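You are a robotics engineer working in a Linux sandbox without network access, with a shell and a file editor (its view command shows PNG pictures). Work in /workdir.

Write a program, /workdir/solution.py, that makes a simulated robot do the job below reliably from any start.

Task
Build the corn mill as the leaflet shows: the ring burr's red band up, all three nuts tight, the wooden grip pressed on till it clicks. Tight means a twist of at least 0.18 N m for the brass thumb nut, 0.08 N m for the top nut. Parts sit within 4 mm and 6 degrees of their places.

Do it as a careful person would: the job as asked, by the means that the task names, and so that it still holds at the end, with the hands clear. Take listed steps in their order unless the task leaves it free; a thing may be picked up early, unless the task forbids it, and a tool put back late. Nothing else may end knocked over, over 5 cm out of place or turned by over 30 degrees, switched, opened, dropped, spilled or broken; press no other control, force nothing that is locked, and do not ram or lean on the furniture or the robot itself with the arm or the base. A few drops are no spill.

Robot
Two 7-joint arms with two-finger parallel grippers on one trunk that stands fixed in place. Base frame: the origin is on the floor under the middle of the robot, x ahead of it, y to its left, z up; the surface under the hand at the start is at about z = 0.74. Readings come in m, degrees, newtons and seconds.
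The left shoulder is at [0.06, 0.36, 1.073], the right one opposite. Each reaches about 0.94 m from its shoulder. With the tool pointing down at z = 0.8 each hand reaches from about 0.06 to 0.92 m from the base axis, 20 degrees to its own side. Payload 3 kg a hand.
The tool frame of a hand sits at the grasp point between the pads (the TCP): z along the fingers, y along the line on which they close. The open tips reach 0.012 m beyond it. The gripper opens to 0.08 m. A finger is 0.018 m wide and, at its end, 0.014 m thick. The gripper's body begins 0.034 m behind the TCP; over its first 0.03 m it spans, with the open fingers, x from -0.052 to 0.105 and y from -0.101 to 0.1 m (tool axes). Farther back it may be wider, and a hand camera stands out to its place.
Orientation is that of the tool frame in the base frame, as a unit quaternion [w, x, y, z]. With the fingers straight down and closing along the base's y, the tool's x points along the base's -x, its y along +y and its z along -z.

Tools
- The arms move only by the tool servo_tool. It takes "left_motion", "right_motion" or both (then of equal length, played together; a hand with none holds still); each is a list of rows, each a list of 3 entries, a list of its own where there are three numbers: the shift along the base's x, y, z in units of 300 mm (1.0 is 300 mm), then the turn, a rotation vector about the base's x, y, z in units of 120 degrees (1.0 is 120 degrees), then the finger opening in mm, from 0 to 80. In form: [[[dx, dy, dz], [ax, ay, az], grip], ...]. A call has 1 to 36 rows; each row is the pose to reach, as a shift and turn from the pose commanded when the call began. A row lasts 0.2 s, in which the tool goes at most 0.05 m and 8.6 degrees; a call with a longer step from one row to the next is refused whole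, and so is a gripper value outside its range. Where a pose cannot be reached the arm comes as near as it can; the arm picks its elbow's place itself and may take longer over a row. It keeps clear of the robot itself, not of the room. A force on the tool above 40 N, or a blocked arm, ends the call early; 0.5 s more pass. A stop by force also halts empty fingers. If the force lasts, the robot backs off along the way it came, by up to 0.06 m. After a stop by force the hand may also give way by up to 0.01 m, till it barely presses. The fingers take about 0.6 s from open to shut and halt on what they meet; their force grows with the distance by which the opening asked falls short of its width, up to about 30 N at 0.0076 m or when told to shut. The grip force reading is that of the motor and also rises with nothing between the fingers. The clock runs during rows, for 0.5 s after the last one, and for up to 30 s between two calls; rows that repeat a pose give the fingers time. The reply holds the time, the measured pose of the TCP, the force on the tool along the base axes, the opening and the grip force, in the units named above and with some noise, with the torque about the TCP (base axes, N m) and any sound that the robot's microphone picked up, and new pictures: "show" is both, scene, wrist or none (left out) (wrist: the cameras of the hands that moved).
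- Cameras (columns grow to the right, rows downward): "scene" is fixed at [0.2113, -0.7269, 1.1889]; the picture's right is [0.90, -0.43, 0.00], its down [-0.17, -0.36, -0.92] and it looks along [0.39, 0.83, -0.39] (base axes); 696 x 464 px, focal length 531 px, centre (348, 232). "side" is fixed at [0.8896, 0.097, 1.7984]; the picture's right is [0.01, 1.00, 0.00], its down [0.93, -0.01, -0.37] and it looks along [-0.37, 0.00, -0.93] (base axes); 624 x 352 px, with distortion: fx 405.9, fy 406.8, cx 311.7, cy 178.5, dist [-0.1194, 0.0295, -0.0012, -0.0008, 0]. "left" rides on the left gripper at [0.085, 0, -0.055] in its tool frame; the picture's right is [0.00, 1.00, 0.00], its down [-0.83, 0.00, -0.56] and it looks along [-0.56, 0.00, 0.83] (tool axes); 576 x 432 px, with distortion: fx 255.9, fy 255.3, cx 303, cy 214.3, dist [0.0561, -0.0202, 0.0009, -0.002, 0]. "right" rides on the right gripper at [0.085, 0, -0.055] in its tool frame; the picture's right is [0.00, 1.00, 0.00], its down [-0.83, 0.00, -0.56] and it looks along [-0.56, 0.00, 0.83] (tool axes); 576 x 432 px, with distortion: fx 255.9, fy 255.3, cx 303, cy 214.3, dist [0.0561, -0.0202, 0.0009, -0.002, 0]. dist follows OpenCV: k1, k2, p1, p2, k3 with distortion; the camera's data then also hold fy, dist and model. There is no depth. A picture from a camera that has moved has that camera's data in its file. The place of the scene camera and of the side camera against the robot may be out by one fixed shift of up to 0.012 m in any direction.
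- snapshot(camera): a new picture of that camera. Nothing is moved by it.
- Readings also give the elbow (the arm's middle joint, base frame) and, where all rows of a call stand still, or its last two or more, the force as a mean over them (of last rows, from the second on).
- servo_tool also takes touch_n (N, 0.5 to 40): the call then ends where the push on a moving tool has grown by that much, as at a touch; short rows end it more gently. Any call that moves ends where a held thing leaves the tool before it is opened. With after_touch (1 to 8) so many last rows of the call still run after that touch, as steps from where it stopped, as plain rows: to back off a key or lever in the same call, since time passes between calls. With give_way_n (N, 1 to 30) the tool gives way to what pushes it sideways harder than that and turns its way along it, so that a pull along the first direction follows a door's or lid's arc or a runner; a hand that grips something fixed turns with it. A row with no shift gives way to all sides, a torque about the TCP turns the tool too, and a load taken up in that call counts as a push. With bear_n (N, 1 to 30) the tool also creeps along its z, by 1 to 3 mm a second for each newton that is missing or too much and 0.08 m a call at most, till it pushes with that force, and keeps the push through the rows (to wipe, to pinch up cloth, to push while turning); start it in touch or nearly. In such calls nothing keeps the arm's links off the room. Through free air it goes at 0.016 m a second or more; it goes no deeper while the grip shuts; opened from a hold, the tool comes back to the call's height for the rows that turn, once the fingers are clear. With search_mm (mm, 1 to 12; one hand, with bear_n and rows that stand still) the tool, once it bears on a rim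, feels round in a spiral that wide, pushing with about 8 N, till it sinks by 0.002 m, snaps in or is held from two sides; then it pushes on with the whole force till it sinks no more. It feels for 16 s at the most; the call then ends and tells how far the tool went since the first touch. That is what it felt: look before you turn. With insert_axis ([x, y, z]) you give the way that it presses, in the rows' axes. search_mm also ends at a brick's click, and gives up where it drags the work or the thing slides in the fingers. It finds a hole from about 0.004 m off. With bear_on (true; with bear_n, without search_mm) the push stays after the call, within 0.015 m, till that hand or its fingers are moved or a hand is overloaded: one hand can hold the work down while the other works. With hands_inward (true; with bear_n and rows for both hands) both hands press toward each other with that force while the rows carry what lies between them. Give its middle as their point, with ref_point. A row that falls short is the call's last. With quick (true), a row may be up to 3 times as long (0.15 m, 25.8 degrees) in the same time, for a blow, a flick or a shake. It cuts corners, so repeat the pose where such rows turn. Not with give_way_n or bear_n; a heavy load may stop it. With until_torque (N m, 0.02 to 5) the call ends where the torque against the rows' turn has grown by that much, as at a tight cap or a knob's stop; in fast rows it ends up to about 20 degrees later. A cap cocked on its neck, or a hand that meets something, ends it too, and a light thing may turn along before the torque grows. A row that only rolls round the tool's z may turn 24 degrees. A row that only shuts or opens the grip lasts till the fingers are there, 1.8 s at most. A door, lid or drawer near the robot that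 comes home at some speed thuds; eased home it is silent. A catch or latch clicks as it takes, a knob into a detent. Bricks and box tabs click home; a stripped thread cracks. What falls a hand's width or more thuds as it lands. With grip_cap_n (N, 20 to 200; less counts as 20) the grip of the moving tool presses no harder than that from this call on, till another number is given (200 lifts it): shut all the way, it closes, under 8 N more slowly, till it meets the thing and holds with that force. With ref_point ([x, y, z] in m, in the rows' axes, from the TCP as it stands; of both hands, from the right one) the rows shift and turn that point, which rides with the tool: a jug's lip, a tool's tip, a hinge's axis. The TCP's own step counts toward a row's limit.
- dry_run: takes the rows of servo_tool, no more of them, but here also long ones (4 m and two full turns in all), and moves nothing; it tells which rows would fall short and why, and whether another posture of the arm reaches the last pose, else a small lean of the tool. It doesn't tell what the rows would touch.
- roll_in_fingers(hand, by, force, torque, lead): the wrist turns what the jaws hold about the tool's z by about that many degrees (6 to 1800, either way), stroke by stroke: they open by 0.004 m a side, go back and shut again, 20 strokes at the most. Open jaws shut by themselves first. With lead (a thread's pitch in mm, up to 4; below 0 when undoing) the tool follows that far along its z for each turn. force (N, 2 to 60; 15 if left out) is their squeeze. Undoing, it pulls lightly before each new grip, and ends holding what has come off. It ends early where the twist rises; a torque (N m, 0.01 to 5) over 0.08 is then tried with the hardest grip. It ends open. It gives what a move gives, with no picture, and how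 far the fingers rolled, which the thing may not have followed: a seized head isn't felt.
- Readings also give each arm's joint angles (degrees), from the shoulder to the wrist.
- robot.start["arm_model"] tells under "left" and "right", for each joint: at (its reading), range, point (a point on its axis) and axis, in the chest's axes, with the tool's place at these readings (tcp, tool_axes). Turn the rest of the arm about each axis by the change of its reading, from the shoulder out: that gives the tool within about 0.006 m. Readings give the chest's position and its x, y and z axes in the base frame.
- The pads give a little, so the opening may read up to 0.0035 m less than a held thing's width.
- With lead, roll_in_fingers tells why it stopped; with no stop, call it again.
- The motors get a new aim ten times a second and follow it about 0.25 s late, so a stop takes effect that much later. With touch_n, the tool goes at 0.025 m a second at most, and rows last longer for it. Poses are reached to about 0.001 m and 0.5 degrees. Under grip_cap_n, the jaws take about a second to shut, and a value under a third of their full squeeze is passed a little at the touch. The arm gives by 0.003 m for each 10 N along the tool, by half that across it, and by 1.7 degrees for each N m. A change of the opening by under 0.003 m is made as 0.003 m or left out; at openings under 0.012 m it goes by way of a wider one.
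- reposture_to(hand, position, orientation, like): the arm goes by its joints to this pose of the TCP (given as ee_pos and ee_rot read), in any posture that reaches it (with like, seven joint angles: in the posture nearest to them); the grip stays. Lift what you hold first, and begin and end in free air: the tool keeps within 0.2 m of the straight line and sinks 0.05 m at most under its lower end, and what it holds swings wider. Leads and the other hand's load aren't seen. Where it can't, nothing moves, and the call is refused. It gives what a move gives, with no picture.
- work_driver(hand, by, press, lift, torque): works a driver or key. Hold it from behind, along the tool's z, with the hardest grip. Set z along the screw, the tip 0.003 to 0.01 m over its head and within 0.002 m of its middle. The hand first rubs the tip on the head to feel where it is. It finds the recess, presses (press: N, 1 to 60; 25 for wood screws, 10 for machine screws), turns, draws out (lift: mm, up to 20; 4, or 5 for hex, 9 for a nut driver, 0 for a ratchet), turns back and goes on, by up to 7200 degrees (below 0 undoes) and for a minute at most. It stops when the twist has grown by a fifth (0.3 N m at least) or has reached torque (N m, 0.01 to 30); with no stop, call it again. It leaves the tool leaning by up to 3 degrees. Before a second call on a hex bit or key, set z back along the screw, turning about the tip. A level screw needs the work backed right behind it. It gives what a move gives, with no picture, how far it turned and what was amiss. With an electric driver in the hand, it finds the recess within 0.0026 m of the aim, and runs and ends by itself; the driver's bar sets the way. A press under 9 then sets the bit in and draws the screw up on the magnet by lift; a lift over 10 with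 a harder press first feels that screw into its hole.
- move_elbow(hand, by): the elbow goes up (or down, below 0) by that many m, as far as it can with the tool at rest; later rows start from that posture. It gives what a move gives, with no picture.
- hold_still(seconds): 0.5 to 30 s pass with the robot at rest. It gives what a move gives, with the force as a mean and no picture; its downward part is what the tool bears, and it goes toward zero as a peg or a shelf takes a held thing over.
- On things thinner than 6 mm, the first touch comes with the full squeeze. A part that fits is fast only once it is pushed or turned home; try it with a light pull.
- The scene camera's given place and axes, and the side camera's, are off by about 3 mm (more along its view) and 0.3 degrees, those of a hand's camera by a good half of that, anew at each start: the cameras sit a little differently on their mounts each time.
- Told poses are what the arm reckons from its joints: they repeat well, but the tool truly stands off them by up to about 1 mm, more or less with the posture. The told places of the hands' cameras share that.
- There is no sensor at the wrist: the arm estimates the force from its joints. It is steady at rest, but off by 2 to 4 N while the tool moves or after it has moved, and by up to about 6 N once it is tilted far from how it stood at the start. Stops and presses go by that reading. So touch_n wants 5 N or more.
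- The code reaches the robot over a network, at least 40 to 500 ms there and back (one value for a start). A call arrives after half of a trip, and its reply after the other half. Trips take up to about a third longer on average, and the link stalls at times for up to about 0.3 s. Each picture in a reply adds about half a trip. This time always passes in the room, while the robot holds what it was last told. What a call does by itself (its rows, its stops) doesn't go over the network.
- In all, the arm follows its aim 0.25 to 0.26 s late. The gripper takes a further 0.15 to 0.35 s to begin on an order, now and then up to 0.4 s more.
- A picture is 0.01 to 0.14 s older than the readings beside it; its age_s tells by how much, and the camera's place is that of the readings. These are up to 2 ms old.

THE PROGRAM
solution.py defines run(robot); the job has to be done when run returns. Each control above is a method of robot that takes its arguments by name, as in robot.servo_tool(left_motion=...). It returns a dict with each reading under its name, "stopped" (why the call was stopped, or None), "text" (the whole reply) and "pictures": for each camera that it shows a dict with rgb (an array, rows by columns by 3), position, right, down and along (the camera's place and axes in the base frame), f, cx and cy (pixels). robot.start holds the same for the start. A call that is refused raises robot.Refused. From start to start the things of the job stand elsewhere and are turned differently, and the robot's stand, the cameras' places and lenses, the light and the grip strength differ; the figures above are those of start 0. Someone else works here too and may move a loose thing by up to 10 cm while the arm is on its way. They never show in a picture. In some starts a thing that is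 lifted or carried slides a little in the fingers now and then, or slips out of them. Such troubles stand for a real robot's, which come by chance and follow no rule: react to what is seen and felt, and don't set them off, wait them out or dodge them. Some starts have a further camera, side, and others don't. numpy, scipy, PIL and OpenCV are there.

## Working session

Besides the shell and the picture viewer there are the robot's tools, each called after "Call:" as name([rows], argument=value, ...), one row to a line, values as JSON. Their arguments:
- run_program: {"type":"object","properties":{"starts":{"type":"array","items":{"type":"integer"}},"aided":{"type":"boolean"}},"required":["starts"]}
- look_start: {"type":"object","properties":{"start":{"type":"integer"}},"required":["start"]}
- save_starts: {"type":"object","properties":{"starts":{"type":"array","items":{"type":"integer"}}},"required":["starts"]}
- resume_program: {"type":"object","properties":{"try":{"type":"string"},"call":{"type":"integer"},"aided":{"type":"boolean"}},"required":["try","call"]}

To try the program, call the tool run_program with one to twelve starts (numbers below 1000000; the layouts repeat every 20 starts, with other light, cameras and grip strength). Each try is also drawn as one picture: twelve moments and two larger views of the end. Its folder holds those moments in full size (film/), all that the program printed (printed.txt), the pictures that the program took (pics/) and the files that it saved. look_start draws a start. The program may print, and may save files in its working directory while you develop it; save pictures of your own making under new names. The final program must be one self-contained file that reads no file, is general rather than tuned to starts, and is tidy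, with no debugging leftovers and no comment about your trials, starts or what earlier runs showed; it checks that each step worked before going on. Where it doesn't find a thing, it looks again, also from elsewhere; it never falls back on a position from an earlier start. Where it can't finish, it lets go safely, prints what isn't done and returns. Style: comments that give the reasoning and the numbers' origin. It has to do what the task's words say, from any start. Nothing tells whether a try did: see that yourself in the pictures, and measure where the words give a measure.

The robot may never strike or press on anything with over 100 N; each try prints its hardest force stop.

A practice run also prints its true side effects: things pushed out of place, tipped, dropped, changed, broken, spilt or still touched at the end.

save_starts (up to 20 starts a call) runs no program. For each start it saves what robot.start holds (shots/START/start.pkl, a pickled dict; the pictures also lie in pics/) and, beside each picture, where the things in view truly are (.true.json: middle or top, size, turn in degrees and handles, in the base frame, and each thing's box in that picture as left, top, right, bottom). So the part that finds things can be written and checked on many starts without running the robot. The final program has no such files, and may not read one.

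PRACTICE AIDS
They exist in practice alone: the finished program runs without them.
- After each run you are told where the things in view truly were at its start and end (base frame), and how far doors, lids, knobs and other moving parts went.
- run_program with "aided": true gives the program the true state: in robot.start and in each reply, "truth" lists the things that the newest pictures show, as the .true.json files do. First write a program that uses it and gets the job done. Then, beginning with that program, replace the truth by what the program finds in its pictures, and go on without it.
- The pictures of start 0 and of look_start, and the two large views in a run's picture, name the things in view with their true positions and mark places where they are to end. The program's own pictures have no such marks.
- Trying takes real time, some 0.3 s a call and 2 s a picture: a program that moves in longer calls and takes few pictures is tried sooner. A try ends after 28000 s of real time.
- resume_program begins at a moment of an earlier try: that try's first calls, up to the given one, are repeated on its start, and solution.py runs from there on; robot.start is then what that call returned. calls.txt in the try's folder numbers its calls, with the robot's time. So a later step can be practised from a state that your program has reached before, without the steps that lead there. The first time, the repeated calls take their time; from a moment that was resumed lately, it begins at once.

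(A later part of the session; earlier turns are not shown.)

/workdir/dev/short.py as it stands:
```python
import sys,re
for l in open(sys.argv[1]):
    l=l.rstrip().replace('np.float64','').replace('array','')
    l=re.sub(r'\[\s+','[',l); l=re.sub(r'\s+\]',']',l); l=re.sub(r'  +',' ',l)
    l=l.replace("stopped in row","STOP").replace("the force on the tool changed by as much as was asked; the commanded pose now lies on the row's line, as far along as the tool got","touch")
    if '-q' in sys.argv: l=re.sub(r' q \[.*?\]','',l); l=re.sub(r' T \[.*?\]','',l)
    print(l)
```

Call:
run_program(starts=[103,124,147,169,111,135,157,178,199,101], aided=true)

```text
start 103: the program ran to its end; ended at 245 s after 155 calls; force stops 0; side effects: none; picture: runs/009_start103/film.png
truly, at the start (base frame, m): mill body middle [0.552, -0.12, 0.82], turned 84.0 degrees; meal drawer middle [0.448, 0.108, 0.758], turned -67.0 degrees; spindle middle [0.667, 0.102, 0.818], turned -72.0 degrees; cone burr middle [0.708, 0.009, 0.754], turned -158.0 degrees; ring burr middle [0.655, 0.249, 0.754], turned 133.0 degrees; copper hopper middle [0.483, 0.283, 0.765], turned 157.0 degrees; bridge middle [0.783, -0.329, 0.746], turned -168.0 degrees; spacer middle [0.684, -0.087, 0.75], turned -171.0 degrees; crank middle [0.63, -0.458, 0.751], turned 119.0 degrees; brass thumb nut middle [0.377, -0.086, 0.747], turned 60.0 degrees; brass thumb nut middle [0.407, -0.256, 0.747], turned -71.0 degrees; top nut middle [0.325, -0.025, 0.75], turned 67.0 degrees; wooden grip middle [0.394, -0.404, 0.756], turned 1.0 degrees; peg block middle [0.667, 0.102, 0.75], turned -72.0 degrees; mill leaflet middle [0.85, -0.059, 0.873], turned -88.0 degrees
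truly, at the end (base frame, m): mill body middle [0.553, -0.121, 0.82], turned 83.0 degrees; meal drawer middle [0.555, -0.121, 0.772], turned 83.0 degrees; spindle middle [0.53, -0.118, 0.862], turned -96.0 degrees; cone burr middle [0.53, -0.118, 0.822], turned 157.0 degrees; ring burr middle [0.53, -0.117, 0.821], turned -81.0 degrees; copper hopper middle [0.53, -0.117, 0.852], turned -93.0 degrees; bridge middle [0.783, -0.329, 0.746], turned -168.0 degrees; spacer middle [0.684, -0.087, 0.75], turned -171.0 degrees; crank middle [0.63, -0.458, 0.751], turned 119.0 degrees; brass thumb nut middle [0.377, -0.086, 0.747], turned 60.0 degrees; brass thumb nut middle [0.407, -0.256, 0.747], turned -71.0 degrees; top nut middle [0.325, -0.025, 0.75], turned 67.0 degrees; wooden grip middle [0.394, -0.404, 0.756], turned 1.0 degrees; mill leaflet middle [0.85, -0.059, 0.873], turned -88.0 degrees; peg block middle [0.667, 0.102, 0.75], turned -72.0 degrees
TROUBLE no plan for bridge

start 124: the program ran to its end; ended at 656 s after 335 calls; force stops 0; side effects: none; picture: runs/009_start124/film.png
truly, at the start (base frame, m): mill body middle [0.458, 0.06, 0.82], turned -95.0 degrees; meal drawer middle [0.343, 0.338, 0.758], turned 85.0 degrees; spindle middle [0.539, 0.212, 0.818], turned -85.0 degrees; cone burr middle [0.454, 0.342, 0.754], turned 160.0 degrees; ring burr middle [0.591, 0.431, 0.754], turned -126.0 degrees; copper hopper middle [0.376, 0.498, 0.765], turned 122.0 degrees; bridge middle [0.677, -0.204, 0.746], turned -71.0 degrees; spacer middle [0.567, -0.157, 0.75], turned -114.0 degrees; crank middle [0.449, -0.181, 0.751], turned 88.0 degrees; brass thumb nut middle [0.278, 0.017, 0.747], turned -8.0 degrees; brass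 thumb nut middle [0.275, 0.114, 0.747], turned -51.0 degrees; top nut middle [0.293, -0.182, 0.75], turned -19.0 degrees; wooden grip middle [0.575, -0.096, 0.756], turned -176.0 degrees; peg block middle [0.539, 0.212, 0.75], turned -85.0 degrees; mill leaflet middle [0.745, 0.149, 0.873], turned -84.0 degrees
truly, at the end (base frame, m): mill body middle [0.458, 0.06, 0.82], turned -95.0 degrees; meal drawer middle [0.456, 0.061, 0.772], turned -95.0 degrees; spindle middle [0.481, 0.057, 0.862], turned -24.0 degrees; cone burr middle [0.481, 0.058, 0.823], turned -92.0 degrees; ring burr middle [0.481, 0.058, 0.821], turned 176.0 degrees; copper hopper middle [0.48, 0.057, 0.852], turned 66.0 degrees; bridge middle [0.481, 0.058, 0.884], turned -95.0 degrees; spacer middle [0.481, 0.056, 0.9], turned 172.0 degrees; crank middle [0.471, 0.095, 0.919], turned 104.0 degrees; brass thumb nut middle [0.486, 0.122, 0.903], turned 39.0 degrees; brass thumb nut middle [0.275, 0.114, 0.747], turned -51.0 degrees; top nut middle [0.481, 0.056, 0.931], turned 117.0 degrees; wooden grip middle [0.461, 0.134, 0.934], turned -133.0 degrees; peg block middle [0.539, 0.212, 0.75], turned -85.0 degrees; mill leaflet middle [0.745, 0.149, 0.873], turned -84.0 degrees; roller middle [0.518, -0.74, 0.763], turned 0.0 degrees

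start 147: the program ran to its end; ended at 371 s after 251 calls; force stops 0; side effects: none; picture: runs/009_start147/film.png
truly, at the start (base frame, m): mill body middle [0.494, 0.071, 0.82], turned 1.0 degrees; meal drawer middle [0.566, 0.345, 0.758], turned 90.0 degrees; spindle middle [0.461, 0.219, 0.818], turned -96.0 degrees; cone burr middle [0.632, 0.254, 0.754], turned -106.0 degrees; ring burr middle [0.683, 0.414, 0.754], turned 103.0 degrees; copper hopper middle [0.389, 0.402, 0.765], turned 144.0 degrees; bridge middle [0.632, -0.154, 0.746], turned -50.0 degrees; spacer middle [0.473, -0.385, 0.75], turned -130.0 degrees; crank middle [0.508, -0.249, 0.751], turned -97.0 degrees; brass thumb nut middle [0.331, -0.049, 0.747], turned -38.0 degrees; brass thumb nut middle [0.635, 0.068, 0.747], turned 164.0 degrees; top nut middle [0.499, -0.163, 0.75], turned -41.0 degrees; wooden grip middle [0.443, -0.057, 0.756], turned -1.0 degrees; peg block middle [0.461, 0.219, 0.75], turned -96.0 degrees; mill leaflet middle [0.873, 0.085, 0.873], turned -91.0 degrees
truly, at the end (base frame, m): mill body middle [0.494, 0.071, 0.82], turned 1.0 degrees; meal drawer middle [0.493, 0.069, 0.772], turned 1.0 degrees; spindle middle [0.494, 0.094, 0.862], turned -61.0 degrees; cone burr middle [0.493, 0.094, 0.822], turned 121.0 degrees; ring burr middle [0.493, 0.094, 0.821], turned 76.0 degrees; copper hopper middle [0.494, 0.093, 0.852], turned 125.0 degrees; bridge middle [0.493, 0.093, 0.884], turned 1.0 degrees; spacer middle [0.494, 0.093, 0.9], turned -106.0 degrees; crank middle [0.507, -0.249, 0.751], turned -97.0 degrees; brass thumb nut middle [0.43, 0.093, 0.903], turned 31.0 degrees; brass thumb nut middle [0.635, 0.068, 0.747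], turned 164.0 degrees; top nut middle [0.499, -0.163, 0.75], turned -41.0 degrees; wooden grip middle [0.443, -0.057, 0.756], turned -1.0 degrees
TROUBLE lost crank

start 169: the program ran to its end; ended at 823 s after 349 calls; force stops 1, the hardest at 40 N; side effects: none; picture: runs/009_start169/film.png
truly, at the start (base frame, m): mill body middle [0.47, 0.047, 0.82], turned 177.0 degrees; meal drawer middle [0.28, 0.145, 0.758], turned -28.0 degrees; spindle middle [0.419, 0.217, 0.818], turned -69.0 degrees; cone burr middle [0.412, 0.38, 0.754], turned 106.0 degrees; ring burr middle [0.594, 0.215, 0.754], turned 92.0 degrees; copper hopper middle [0.286, 0.385, 0.765], turned 136.0 degrees; bridge middle [0.47, -0.228, 0.746], turned 14.0 degrees; spacer middle [0.251, -0.141, 0.75], turned -58.0 degrees; crank middle [0.634, -0.247, 0.751], turned -104.0 degrees; brass thumb nut middle [0.561, -0.139, 0.747], turned 40.0 degrees; brass thumb nut middle [0.51, -0.105, 0.747], turned -56.0 degrees; top nut middle [0.371, -0.31, 0.75], turned 20.0 degrees; wooden grip middle [0.371, -0.409, 0.756], turned 28.0 degrees; peg block middle [0.419, 0.217, 0.75], turned -69.0 degrees; mill leaflet middle [0.759, 0.042, 0.873], turned -91.0 degrees
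truly, at the end (base frame, m): mill body middle [0.471, 0.046, 0.82], turned 177.0 degrees; meal drawer middle [0.479, 0.149, 0.77], turned -180.0 degrees; spindle middle [0.469, 0.023, 0.862], turned 22.0 degrees; cone burr middle [0.469, 0.024, 0.823], turned 84.0 degrees; ring burr middle [0.469, 0.025, 0.821], turned 117.0 degrees; copper hopper middle [0.47, 0.025, 0.852], turned 166.0 degrees; bridge middle [0.469, 0.023, 0.884], turned -3.0 degrees; spacer middle [0.469, 0.022, 0.9], turned -139.0 degrees; crank middle [0.507, 0.035, 0.919], turned 18.0 degrees; brass thumb nut middle [0.534, 0.02, 0.903], turned 92.0 degrees; brass thumb nut middle [0.51, -0.105, 0.747], turned -56.0 degrees; top nut middle [0.469, 0.022, 0.931], turned 178.0 degrees; wooden grip middle [0.545, 0.048, 0.933], turned -117.0 degrees; mill leaflet middle [0.759, 0.042, 0.873], turned -91.0 degrees; peg block middle [0.42, 0.218, 0.75], turned -69.0 degrees

start 111: the program ran to its end; ended at 254 s after 164 calls; force stops 0; side effects: none; picture: runs/009_start111/film.png
truly, at the start (base frame, m): mill body middle [0.491, -0.052, 0.82], turned -103.0 degrees; meal drawer middle [0.273, 0.079, 0.758], turned 140.0 degrees; spindle middle [0.448, 0.144, 0.818], turned -109.0 degrees; cone burr middle [0.705, 0.122, 0.754], turned -143.0 degrees; ring burr middle [0.475, 0.254, 0.754], turned 152.0 degrees; copper hopper middle [0.359, 0.285, 0.765], turned -108.0 degrees; bridge middle [0.491, -0.332, 0.746], turned -53.0 degrees; spacer middle [0.379, -0.198, 0.75], turned 70.0 degrees; crank middle [0.272, -0.136, 0.751], turned -5.0 degrees; brass thumb nut middle [0.302, -0.199, 0.747], turned -6.0 degrees; brass thumb nut middle [0.309, -0.382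, 0.747], turned -84.0 degrees; top nut middle [0.391, -0.311, 0.75], turned -176.0 degrees; wooden grip middle [0.305, -0.439, 0.756], turned 155.0 degrees; mill leaflet middle [0.753, -0.156, 0.873], turned -87.0 degrees; peg block middle [0.448, 0.144, 0.75], turned -109.0 degrees
truly, at the end (base frame, m): mill body middle [0.491, -0.052, 0.82], turned -103.0 degrees; meal drawer middle [0.489, -0.052, 0.772], turned -103.0 degrees; spindle middle [0.513, -0.057, 0.862], turned -103.0 degrees; cone burr middle [0.513, -0.057, 0.823], turned 44.0 degrees; ring burr middle [0.513, -0.058, 0.821], turned -178.0 degrees; copper hopper middle [0.513, -0.057, 0.852], turned -44.0 degrees; bridge middle [0.473, -0.393, 0.746], turned -54.0 degrees; spacer middle [0.379, -0.198, 0.75], turned 70.0 degrees; crank middle [0.272, -0.136, 0.751], turned -5.0 degrees; brass thumb nut middle [0.302, -0.199, 0.747], turned -6.0 degrees; brass thumb nut middle [0.309, -0.382, 0.747], turned -84.0 degrees; top nut middle [0.391, -0.311, 0.75], turned -176.0 degrees; wooden grip middle [0.305, -0.439, 0.756], turned 155.0 degrees; mill leaflet middle [0.753, -0.156, 0.873], turned -87.0 degrees; mustard powder tin middle [0.338, 0.87, 0.749], turned -90.0 degrees
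TROUBLE lost bridge

start 135: the program ran to its end; ended at 642 s after 336 calls; force stops 1, the hardest at 40 N; side effects: none; picture: runs/009_start135/film.png
truly, at the start (base frame, m): mill body middle [0.529, 0.069, 0.82], turned -93.0 degrees; meal drawer middle [0.374, 0.249, 0.758], turned -88.0 degrees; spindle middle [0.505, 0.216, 0.818], turned -102.0 degrees; cone burr middle [0.767, 0.289, 0.754], turned -79.0 degrees; ring burr middle [0.674, 0.159, 0.754], turned 89.0 degrees; copper hopper middle [0.565, 0.371, 0.765], turned 114.0 degrees; bridge middle [0.579, -0.286, 0.746], turned -118.0 degrees; spacer middle [0.357, 0.132, 0.75], turned 31.0 degrees; crank middle [0.506, -0.114, 0.751], turned 143.0 degrees; brass thumb nut middle [0.375, -0.124, 0.747], turned 161.0 degrees; brass thumb nut middle [0.467, -0.219, 0.747], turned -87.0 degrees; top nut middle [0.37, 0.043, 0.75], turned -67.0 degrees; wooden grip middle [0.683, -0.163, 0.756], turned -142.0 degrees; peg block middle [0.505, 0.216, 0.75], turned -102.0 degrees; mill leaflet middle [0.847, -0.033, 0.873], turned -90.0 degrees
truly, at the end (base frame, m): mill body middle [0.529, 0.069, 0.82], turned -93.0 degrees; meal drawer middle [0.426, 0.076, 0.77], turned -93.0 degrees; spindle middle [0.551, 0.069, 0.862], turned -3.0 degrees; cone burr middle [0.551, 0.068, 0.823], turned -68.0 degrees; ring burr middle [0.551, 0.068, 0.821], turned -18.0 degrees; copper hopper middle [0.55, 0.068, 0.852], turned 39.0 degrees; bridge middle [0.551, 0.069, 0.884], turned -93.0 degrees; spacer middle [0.551, 0.07, 0.9], turned -52.0 degrees; crank middle [0.538, 0.108, 0.919], turned 107.0 degrees; brass thumb nut middle [0.555, 0.132, 0.903], turned 132.0 degrees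; brass thumb nut middle [0.467, -0.219, 0.747], turned -87.0 degrees; top nut middle [0.55, 0.071, 0.931], turned 77.0 degrees; wooden grip middle [0.531, 0.139, 0.936], turned 156.0 degrees; peg block middle [0.505, 0.216, 0.75], turned -102.0 degrees; mill leaflet middle [0.847, -0.033, 0.873], turned -90.0 degrees

start 157: the program ran to its end; ended at 308 s after 233 calls; force stops 0; side effects: none; picture: runs/009_start157/film.png
truly, at the start (base frame, m): mill body middle [0.525, 0.025, 0.82], turned -92.0 degrees; meal drawer middle [0.322, 0.108, 0.758], turned -107.0 degrees; spindle middle [0.447, 0.193, 0.818], turned -81.0 degrees; cone burr middle [0.46, 0.407, 0.754], turned -37.0 degrees; ring burr middle [0.63, 0.337, 0.754], turned -21.0 degrees; copper hopper middle [0.32, 0.348, 0.765], turned 69.0 degrees; bridge middle [0.479, -0.41, 0.746], turned 122.0 degrees; spacer middle [0.499, -0.156, 0.75], turned -58.0 degrees; crank middle [0.351, -0.424, 0.751], turned -16.0 degrees; brass thumb nut middle [0.234, -0.035, 0.747], turned 36.0 degrees; brass thumb nut middle [0.301, -0.057, 0.747], turned -109.0 degrees; top nut middle [0.386, -0.056, 0.75], turned 0.0 degrees; wooden grip middle [0.26, -0.181, 0.756], turned 93.0 degrees; peg block middle [0.447, 0.193, 0.75], turned -81.0 degrees; mill leaflet middle [0.755, 0.032, 0.873], turned -89.0 degrees
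truly, at the end (base frame, m): mill body middle [0.525, 0.025, 0.82], turned -92.0 degrees; meal drawer middle [0.523, 0.026, 0.772], turned -92.0 degrees; spindle middle [0.548, 0.024, 0.862], turned -153.0 degrees; cone burr middle [0.548, 0.024, 0.822], turned -43.0 degrees; ring burr middle [0.548, 0.024, 0.821], turned -62.0 degrees; copper hopper middle [0.548, 0.024, 0.852], turned -28.0 degrees; bridge middle [0.548, 0.025, 0.884], turned -91.0 degrees; spacer middle [0.547, 0.025, 0.9], turned -41.0 degrees; crank middle [0.351, -0.424, 0.751], turned -16.0 degrees; brass thumb nut middle [0.55, 0.088, 0.903], turned 12.0 degrees; brass thumb nut middle [0.301, -0.057, 0.747], turned -109.0 degrees; top nut middle [0.386, -0.056, 0.75], turned 0.0 degrees; wooden grip middle [0.26, -0.181, 0.756], turned 93.0 degrees
TROUBLE the right arm can't go there

start 178: the program ran to its end; ended at 578 s after 330 calls; force stops 2, the hardest at 48 N; side effects: none; picture: runs/009_start178/film.png
truly, at the start (base frame, m): mill body middle [0.528, 0.094, 0.82], turned -2.0 degrees; meal drawer middle [0.329, 0.384, 0.758], turned 178.0 degrees; spindle middle [0.429, 0.29, 0.818], turned -124.0 degrees; cone burr middle [0.52, 0.239, 0.754], turned 119.0 degrees; ring burr middle [0.657, 0.292, 0.754], turned 124.0 degrees; copper hopper middle [0.284, 0.049, 0.765], turned 110.0 degrees; bridge middle [0.511, -0.307, 0.746], turned -2.0 degrees; spacer middle [0.33, 0.171, 0.75], turned -5.0 degrees; crank middle [0.285, -0.078, 0.751], turned -139.0 degrees; brass thumb nut middle [0.398, -0.116, 0.747], turned 2.0 degrees; brass thumb nut middle [0.418, -0.037, 0.747], turned 58.0 degrees; top nut middle [0.496, -0.056, 0.75],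 turned 98.0 degrees; wooden grip middle [0.408, -0.228, 0.756], turned 24.0 degrees; mill leaflet middle [0.768, -0.021, 0.873], turned -93.0 degrees; peg block middle [0.429, 0.29, 0.75], turned -124.0 degrees
truly, at the end (base frame, m): mill body middle [0.528, 0.097, 0.82], turned -3.0 degrees; meal drawer middle [0.516, -0.025, 0.766], turned -3.0 degrees; spindle middle [0.529, 0.118, 0.862], turned -108.0 degrees; cone burr middle [0.529, 0.119, 0.823], turned -22.0 degrees; ring burr middle [0.529, 0.121, 0.832], turned -2.0 degrees; copper hopper middle [0.532, 0.118, 0.867], turned 144.0 degrees; bridge middle [0.529, 0.119, 0.899], turned -3.0 degrees; spacer middle [0.53, 0.118, 0.915], turned -74.0 degrees; crank middle [0.57, 0.113, 0.924], turned -8.0 degrees; brass thumb nut middle [0.467, 0.117, 0.918], turned 59.0 degrees; brass thumb nut middle [0.418, -0.037, 0.747], turned 58.0 degrees; top nut middle [0.49, -0.082, 0.75], turned 125.0 degrees; wooden grip middle [0.612, 0.107, 0.926], turned 55.0 degrees; mill leaflet middle [0.768, -0.021, 0.873], turned -93.0 degrees; peg block middle [0.429, 0.29, 0.75], turned -124.0 degrees
TROUBLE lost top nut

start 199: the program ran to its end; ended at 661 s after 337 calls; force stops 0; side effects: none; picture: runs/009_start199/film.png
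truly, at the start (base frame, m): mill body middle [0.447, 0.07, 0.82], turned -76.0 degrees; meal drawer middle [0.406, 0.276, 0.758], turned -102.0 degrees; spindle middle [0.624, 0.235, 0.818], turned -80.0 degrees; cone burr middle [0.539, 0.375, 0.754], turned 119.0 degrees; ring burr middle [0.451, 0.402, 0.754], turned 34.0 degrees; copper hopper middle [0.329, 0.427, 0.765], turned -19.0 degrees; bridge middle [0.469, -0.202, 0.746], turned -114.0 degrees; spacer middle [0.295, 0.249, 0.75], turned 82.0 degrees; crank middle [0.615, -0.013, 0.751], turned -55.0 degrees; brass thumb nut middle [0.356, -0.18, 0.747], turned 33.0 degrees; brass thumb nut middle [0.286, 0.045, 0.747], turned 97.0 degrees; top nut middle [0.286, -0.166, 0.75], turned 107.0 degrees; wooden grip middle [0.594, -0.13, 0.756], turned 113.0 degrees; peg block middle [0.624, 0.235, 0.75], turned -80.0 degrees; mill leaflet middle [0.816, 0.119, 0.873], turned -85.0 degrees
truly, at the end (base frame, m): mill body middle [0.447, 0.07, 0.82], turned -76.0 degrees; meal drawer middle [0.444, 0.07, 0.772], turned -76.0 degrees; spindle middle [0.467, 0.076, 0.862], turned -54.0 degrees; cone burr middle [0.468, 0.076, 0.823], turned -160.0 degrees; ring burr middle [0.469, 0.075, 0.821], turned 44.0 degrees; copper hopper middle [0.47, 0.075, 0.852], turned -86.0 degrees; bridge middle [0.468, 0.076, 0.884], turned -76.0 degrees; spacer middle [0.467, 0.077, 0.9], turned 68.0 degrees; crank middle [0.445, 0.111, 0.919], turned 122.0 degrees; brass thumb nut middle [0.453, 0.138, 0.903], turned 29.0 degrees; brass thumb nut middle [0.286, 0.045, 0.747], turned 97.0 degrees; top nut middle [0.466, 0.077, 0.931], turned -155.0 degrees; wooden grip middle [0.424, 0.145, 0.933], turned 123.0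 degrees; peg block middle [0.624, 0.235, 0.75], turned -80.0 degrees; mill leaflet middle [0.816, 0.119, 0.873], turned -85.0 degrees

start 101: the program ran to its end; ended at 606 s after 332 calls; force stops 0; side effects: none; picture: runs/009_start101/film.png
truly, at the start (base frame, m): mill body middle [0.458, 0.007, 0.82], turned -91.0 degrees; meal drawer middle [0.293, 0.251, 0.758], turned 83.0 degrees; spindle middle [0.486, 0.219, 0.818], turned -90.0 degrees; cone burr middle [0.424, 0.468, 0.754], turned 38.0 degrees; ring burr middle [0.581, 0.278, 0.754], turned 139.0 degrees; copper hopper middle [0.293, 0.437, 0.765], turned 152.0 degrees; bridge middle [0.529, -0.229, 0.746], turned 9.0 degrees; spacer middle [0.53, 0.142, 0.75], turned -107.0 degrees; crank middle [0.296, 0.033, 0.751], turned 138.0 degrees; brass thumb nut middle [0.315, -0.11, 0.747], turned -178.0 degrees; brass thumb nut middle [0.309, 0.127, 0.747], turned 132.0 degrees; top nut middle [0.609, -0.16, 0.75], turned 163.0 degrees; wooden grip middle [0.404, -0.208, 0.756], turned -22.0 degrees; peg block middle [0.486, 0.219, 0.75], turned -90.0 degrees; mill leaflet middle [0.764, 0.002, 0.873], turned -85.0 degrees
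truly, at the end (base frame, m): mill body middle [0.458, 0.007, 0.82], turned -91.0 degrees; meal drawer middle [0.456, 0.007, 0.772], turned -91.0 degrees; spindle middle [0.48, 0.008, 0.862], turned -14.0 degrees; cone burr middle [0.481, 0.007, 0.823], turned 38.0 degrees; ring burr middle [0.481, 0.008, 0.821], turned 88.0 degrees; copper hopper middle [0.48, 0.008, 0.852], turned 41.0 degrees; bridge middle [0.48, 0.008, 0.884], turned 89.0 degrees; spacer middle [0.48, 0.009, 0.9], turned 131.0 degrees; crank middle [0.467, 0.048, 0.919], turned 107.0 degrees; brass thumb nut middle [0.482, 0.071, 0.903], turned 179.0 degrees; brass thumb nut middle [0.309, 0.127, 0.747], turned 132.0 degrees; top nut middle [0.479, 0.01, 0.931], turned 157.0 degrees; wooden grip middle [0.266, 0.094, 0.763], turned -46.0 degrees; peg block middle [0.486, 0.219, 0.75], turned -90.0 degrees; mill leaflet middle [0.764, 0.002, 0.873], turned -85.0 degrees
```

```bash
cd /workdir; for s in 103 124 147 169 111 135 157 178 199 101; do echo "--- $s"; python3 dev/short.py runs/009_start$s/notes.txt -q | grep -E "MOVED|SLIDE|LOST|TROUBLE|REFUSED|left the|limit|thud|sound|heard|click|reach|stuck|lost|NOROUTE" | cut -c1-330; done
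```

```text
--- 103
SLIDE cone burr tool [-2.4 -0.5 1.9] tilt 0
SLIDE copper hopper tool [3.9 -0.7 1.3] tilt 1
TROUBLE no plan for bridge
--- 124
SLIDE cone burr tool [-3.5 0.2 1.2] tilt 0
SLIDE copper hopper tool [2.6 0.4 1.3] tilt 1
MOVED at near brass thumb nut 0.06844705983459043
--- 147
SLIDE cone burr tool [-1.9 0.7 3.4] tilt 0
 LOOK 30 stuck cone burr [0.494, 0.095, 0.908] in body [0.4 1.5 152.] yaw 119 tilt 3 [0.892, 0.924]
SLIDE copper hopper tool [3.1 0.5 1.3] tilt 1
#247 servo left t 367.5 (1.0) p [0.5087 -0.2432 0.7986] F [-0.8 -0.2 1.4] w 0.0 23.1 ['STOP 4 (left hand): the held thing left the tool; the commanded pose is now the measured one']
LOST crank 0.0
 LOOK 76 lost crank [0.507, -0.249, 0.751] in body [12.7 -305. 0.] yaw -98 tilt 0 [0.74, 0.762]
 LOOK 77 lost crank [0.507, -0.249, 0.751] in body [12.7 -305. 0.] yaw -98 tilt 0 [0.74, 0.762]
TROUBLE lost crank
--- 169
MOVED at hover meal drawer 0.06661746742427786
#59 servo left t 101.6 (2.0) p [0.4768 0.168 0.7892] F [0.7 -2.9 2.1] w 29.8 0.0 ['stops so far: 1, the hardest at 40 N', 'STOP 3 (left hand): the force on the tool passed its limit at 40 N (the readings are from after the stop); the commanded pose is now the measured one']
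SLIDE cone burr tool [-4. 0.2 -0.5] tilt 0
 LOOK 31 stuck cone burr [0.47, 0.025, 0.908] in body [-1.2 -0.5 153.] yaw 180 tilt 0 [0.893, 0.923]
SLIDE copper hopper tool [2.9 -0.4 2.1] tilt 1
SLIDE wooden grip tool [3.6 0.2 -1.1] tilt 1
--- 111
SLIDE meal drawer tool [2.9 -0.1 -0.2] tilt 1
SLIDE copper hopper tool [0.4 -2. 2.6] tilt 0
LOST bridge 0.0
 LOOK 51 lost bridge [0.473, -0.393, 0.746] in body [336.3 36.7 0.] yaw 49 tilt 0 [0.74, 0.752]
 LOOK 52 lost bridge [0.473, -0.393, 0.746] in body [336.3 36.7 0.] yaw 49 tilt 0 [0.74, 0.752]
TROUBLE lost bridge
--- 135
#47 servo right t 54.1 (1.6) p [0.4154 0.0767 0.792] F [-2.3 -1.9 4.4] w 29.6 0.0 ['stops so far: 1, the hardest at 40 N', 'STOP 3 (right hand): the force on the tool passed its limit at 40 N (the readings are from after the stop); the commanded pose is now the measured one']
SLIDE cone burr tool [-1.6 -0.4 3.6] tilt 0
SLIDE copper hopper tool [2.6 0.9 1.8] tilt 1
SLIDE spacer tool [0.7 -0.9 3.9] tilt 1
--- 157
SLIDE cone burr tool [-1.5 0.3 3.1] tilt 0
SLIDE copper hopper tool [2.6 0.1 1.4] tilt 2
SLIDE bridge tool [-1. 0.7 3.] tilt 0
REFUSED reposture_to it found no way there; nothing moved
TROUBLE the right arm can't go there
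--- 178
#50 servo left t 76.6 (3.2) p [0.5259 -0.0021 0.7971] F [-0.6 0.1 2.5] w 29.6 0.3 ['stops so far: 1, the hardest at 43 N', 'STOP 6 (left hand): the force on the tool passed its limit at 43 N (the readings are from after the stop); the commanded pose is now the measured one']
 LOOK 22 stuck spindle [0.53, 0.117, 0.876] in body [1.2 0.6 64.] yaw -120 tilt 0 [0.804, 0.947]
 LOOK 39 stuck ring burr [0.529, 0.116, 0.838] in body [0.2 -0.5 83.] yaw 1 tilt 3 [0.823, 0.854]
SLIDE copper hopper tool [3.2 -0. 1.3] tilt 1
 LOOK 48 stuck copper hopper [0.529, 0.118, 0.868] in body [0.2 1.5 101.] yaw 146 tilt 1 [0.841, 0.894]
 LOOK 57 stuck bridge [0.529, 0.117, 0.907] in body [0.2 0.5 158.] yaw 0 tilt 2 [0.898, 0.915]
 LOOK 74 stuck spacer [0.529, 0.117, 0.915] in body [0.2 0.5 165.] yaw -56 tilt 3 [0.905, 0.926]
 LOOK 82 stuck crank [0.569, 0.115, 0.936] in body [2.2 -0.1 184.] yaw 0 tilt 1 [0.924, 0.947]
#289 servo left t 529.2 (2.6) p [0.5028 -0.0707 0.7899] F [0. 0.4 4.9] w 38.5 0.3 ['stops so far: 2, the hardest at 48 N', 'STOP 1 (left hand): the force on the tool passed its limit at 48 N (the readings are from after the stop); the commanded pose is now the measured one']
LOST top nut 0.0
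 LOOK 88 lost top nut [0.49, -0.082, 0.75] in body [-31.8 -199.7 0.] yaw 127 tilt 0 [0.74, 0.76]
 LOOK 89 lost top nut [0.49, -0.082, 0.75] in body [-31.8 -199.7 0.] yaw 127 tilt 0 [0.74, 0.76]
TROUBLE lost top nut
--- 199
MOVED at hover meal drawer 0.06013328246282826
MOVED at hover meal drawer 0.029120439557122044
SLIDE copper hopper tool [3.4 -0.2 0.7] tilt 2
--- 101
SLIDE cone burr tool [-1.6 -0.3 2.5] tilt 0
 LOOK 38 stuck ring burr [0.482, 0.007, 0.837] in body [-0.4 1.5 83.] yaw 179 tilt 1 [0.823, 0.852]
MOVED at hover copper hopper 0.09873196037757989
```

```bash
cd /workdir; f(){ python3 dev/short.py runs/009_start$1/notes.txt -q | grep -v "^route" | awk "/===== $2/{c++} c>0{print; n++} n>=$3{exit}" | cut -c1-200; echo; }; f 124 brass 14; f 111 bridge 18; f 199 meal 16; f 147 crank 16
```

```text
===== brass thumb nut call 178
PLAN brass thumb nut 4.1s ((1.4), 'right', 0, 75, ([53., 13., 6., 149., -4., 18., -4.]), 180, ([40., 24., 10., 105., -5., 51., -33.]))
#179 servo right t 249.5 (2.6) p [0.4806 0.0579 0.955] F [0.4 1.5 0.9] w 38.7 0.1
#180 repos right t 251.0 (1.0) p [0.3811 0.0541 0.9869] F [2. 0.5 0.3] w 38.7 0.0
#181 repos right t 252.5 (0.8) p [0.2777 0.0172 0.8175] F [1.8 0.3 1.] w 38.7 0.1
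 LOOK 56 hover brass thumb nut [0.278, 0.017, 0.747] in body [58.5 -198.1 0.] yaw 87 tilt 0 [0.74, 0.755]
#183 servo right t 253.7 (1.2) p [0.2782 0.0166 0.7844] F [1.4 1.5 1.2] w 38.7 0.0
 LOOK 57 near brass thumb nut [0.249, 0.079, 0.747] in body [-0.7 -232.4 0.] yaw 116 tilt 0 [0.74, 0.755]
MOVED at near brass thumb nut 0.06844705983459043
#185 servo right t 254.8 (0.6) p [0.2782 0.0168 0.8268] F [0.7 -0.4 -0.3] w 38.7 0.1
===== brass thumb nut call 185
PLAN brass thumb nut 4.5s ((1.3), 'right', 0, 45, ([61., 17., 5., 141., -4., 22., 4.]), 180, ([40., 24., 10., 105., -5., 51., -33.]))
#186 servo right t 258.9 (1.9) p [0.2783 0.017 0.8272] F [0.4 0.1 -0.4] w 38.7 0.1
#187 repos right t 260.1 (1.0) p [0.2483 0.0796 0.8176] F [0.4 1.1 0.7] w 38.7 0.0

===== bridge call 150
PLAN bridge 2.7s ((6.2), 'right', 1, 0, ([-3., 13., 6., 150., -4., 17., 60.]), 180, ([26., 7., 7., 126., -1., 48., -42.]))
#151 servo right t 236.8 (1.3) p [0.5536 -0.0764 0.9546] F [-0.1 1.3 0.2] w 35.8 0.2
#152 repos right t 239.2 (1.4) p [0.5571 -0.199 0.9675] F [0.3 0. 0.2] w 35.8 0.0
#153 repos right t 241.4 (1.7) p [0.4913 -0.3325 0.8143] F [0.9 0.8 1.2] w 35.8 0.0
 LOOK 48 hover bridge [0.491, -0.332, 0.746] in body [272.8 40.5 0.] yaw 50 tilt 0 [0.74, 0.752]
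#155 servo right t 243.0 (0.9) p [0.4906 -0.331 0.7821] F [-0.3 0.3 1.] w 35.8 0.1
 LOOK 49 near bridge [0.491, -0.332, 0.746] in body [272.8 40.5 0.] yaw 50 tilt 0 [0.74, 0.752]
#157 servo right {'touch_n': 8} t 245.4 (1.9) p [0.4914 -0.3324 0.7535] F [0.2 1.4 0.2] w 35.8 0.1
#158 servo right t 246.4 (0.7) p [0.4903 -0.3321 0.7538] F [0.7 0.9 0.4] w 35.8 0.0
#159 servo right t 248.2 (1.1) p [0.4904 -0.332 0.7538] F [0.5 0.9 0.4] w 0.0 21.4
#160 servo right t 249.8 (0.9) p [0.4911 -0.3324 0.8045] F [1.5 0.3 -0.2] w 0.0 22.2
 LOOK 50 lifted bridge [0.473, -0.393, 0.746] in body [336.3 36.7 0.] yaw 49 tilt 0 [0.74, 0.752]
LOST bridge 0.0
#162 servo right t 252.6 (1.8) p [0.491 -0.3323 0.8045] F [1.3 0.1 0.] w 0.0 21.8
 LOOK 51 lost bridge [0.473, -0.393, 0.746] in body [336.3 36.7 0.] yaw 49 tilt 0 [0.74, 0.752]
 LOOK 52 lost bridge [0.473, -0.393, 0.746] in body [336.3 36.7 0.] yaw 49 tilt 0 [0.74, 0.752]
TROUBLE lost bridge

===== meal drawer call 14
PLAN meal drawer 2.2s ((1.4), 'right', 1, 0, ([73., 48., -10., 87., -11., 43., -94.]), 0, ([-5., 27., 57., 142., -76., 32., -78.]))
#15 servo right t 24.9 (3.2) p [0.6003 -0.1201 1.1201] F [1.2 -1.3 -0.2] w 69.1 0.0
#16 repos right t 27.4 (2.0) p [0.5597 0.0984 1.1518] F [1.7 -1.9 -0.1] w 69.1 0.1
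#17 repos right t 29.5 (2.9) p [0.3978 0.2783 0.8219] F [0.8 -1.7 0.] w 69.1 0.0
 LOOK 5 hover meal drawer [0.464, 0.26, 0.758] in body [-196.2 11.1 0.] yaw -29 tilt 0 [0.74, 0.776]
MOVED at hover meal drawer 0.06013328246282826
PLAN meal drawer 2.5s ((1.2), 'right', 1, 0, ([67., 50., -9., 82., -10., 45., -96.]), 0, ([-5., 27., 57., 142., -76., 32., -78.]))
#19 servo right t 32.0 (1.9) p [0.398 0.2779 0.8218] F [1.1 -1.8 0.1] w 69.1 0.0
#20 repos right t 33.2 (1.0) p [0.4563 0.2624 0.8215] F [0.9 -1. -0.4] w 69.1 0.1
 LOOK 6 hover meal drawer [0.492, 0.252, 0.758] in body [-181.7 36.3 0.] yaw -29 tilt 0 [0.74, 0.776]
MOVED at hover meal drawer 0.029120439557122044
PLAN meal drawer 1.4s ((6.7), 'right', 3, 0, ([70., 52., -14., 81., -19., 43., -90.]), 0, ([117., 25., -56., 151., -19., -2., -107.]))
#22 servo right t 35.7 (2.2) p [0.4561 0.2625 0.8219] F [0.9 -1.4 -0.5] w 69.1 0.0
#23 repos right t 37.0 (1.0) p [0.4849 0.2545 0.8217] F [0.8 -1.6 -0.3] w 69.1 0.0
 LOOK 7 hover meal drawer [0.492, 0.252, 0.758] in body [-181.7 36.3 0.] yaw -29 tilt 0 [0.74, 0.776]

===== crank call 235
PLAN crank 0.5s ((0.4), 'left', 0, 0, ([46., 56., 10., 71., -10., 54., -39.]), 0, ([29., 5., 1., 128., -0., 47., 31.]))
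#236 repos right t 348.7 (1.9) p [0.5928 -0.398 1.0771] F [-1.3 -0.7 -2.5] w 27.5 0.1
#237 repos right t 352.0 (2.0) p [0.3009 -0.6997 1.1497] F [-0.2 -1. -2.9] w 27.5 0.0
#238 servo left t 353.6 (0.8) p [0.2998 0.7 1.1498] F [0.2 -0.2 0.1] w 29.1 0.1
#239 repos left t 356.2 (1.5) p [0.6876 0.3634 1.0466] F [0.1 0.6 -0.7] w 29.1 0.0
#240 repos left t 359.3 (1.8) p [0.5092 -0.2427 0.8138] F [-0.4 -0.3 -0.9] w 29.1 0.0
 LOOK 73 hover crank [0.508, -0.249, 0.751] in body [13.7 -305.1 0.] yaw -98 tilt 0 [0.74, 0.762]
#242 servo left t 361.4 (1.0) p [0.5087 -0.2436 0.7818] F [0.3 0.2 0.6] w 29.1 0.0
 LOOK 74 near crank [0.508, -0.249, 0.751] in body [13.7 -305.1 0.] yaw -98 tilt 0 [0.74, 0.762]
#244 servo left {'touch_n': 8} t 363.7 (1.0) p [0.5082 -0.2429 0.7529] F [1.2 -0.5 1.] w 29.1 0.1
#245 servo left t 364.6 (0.5) p [0.5081 -0.2429 0.7541] F [0.6 -0.1 0.9] w 29.1 0.0
#246 servo left t 366.1 (1.0) p [0.5084 -0.2427 0.7539] F [0.2 -0.5 1.5] w 15.4 30.0
#247 servo left t 367.5 (1.0) p [0.5087 -0.2432 0.7986] F [-0.8 -0.2 1.4] w 0.0 23.1 ['STOP 4 (left hand): the held thing left the tool; the commanded pose is now the measured one']
 LOOK 75 lifted crank [0.507, -0.249, 0.751] in body [12.7 -305. 0.] yaw -98 tilt 0 [0.74, 0.762]
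LOST crank 0.0
Traceback (most recent call last):
  File "/workdir/dev/short.py", line 7, in <module>
    print(l)
    ~~~~~^^^
BrokenPipeError: [Errno 32] Broken pipe
```

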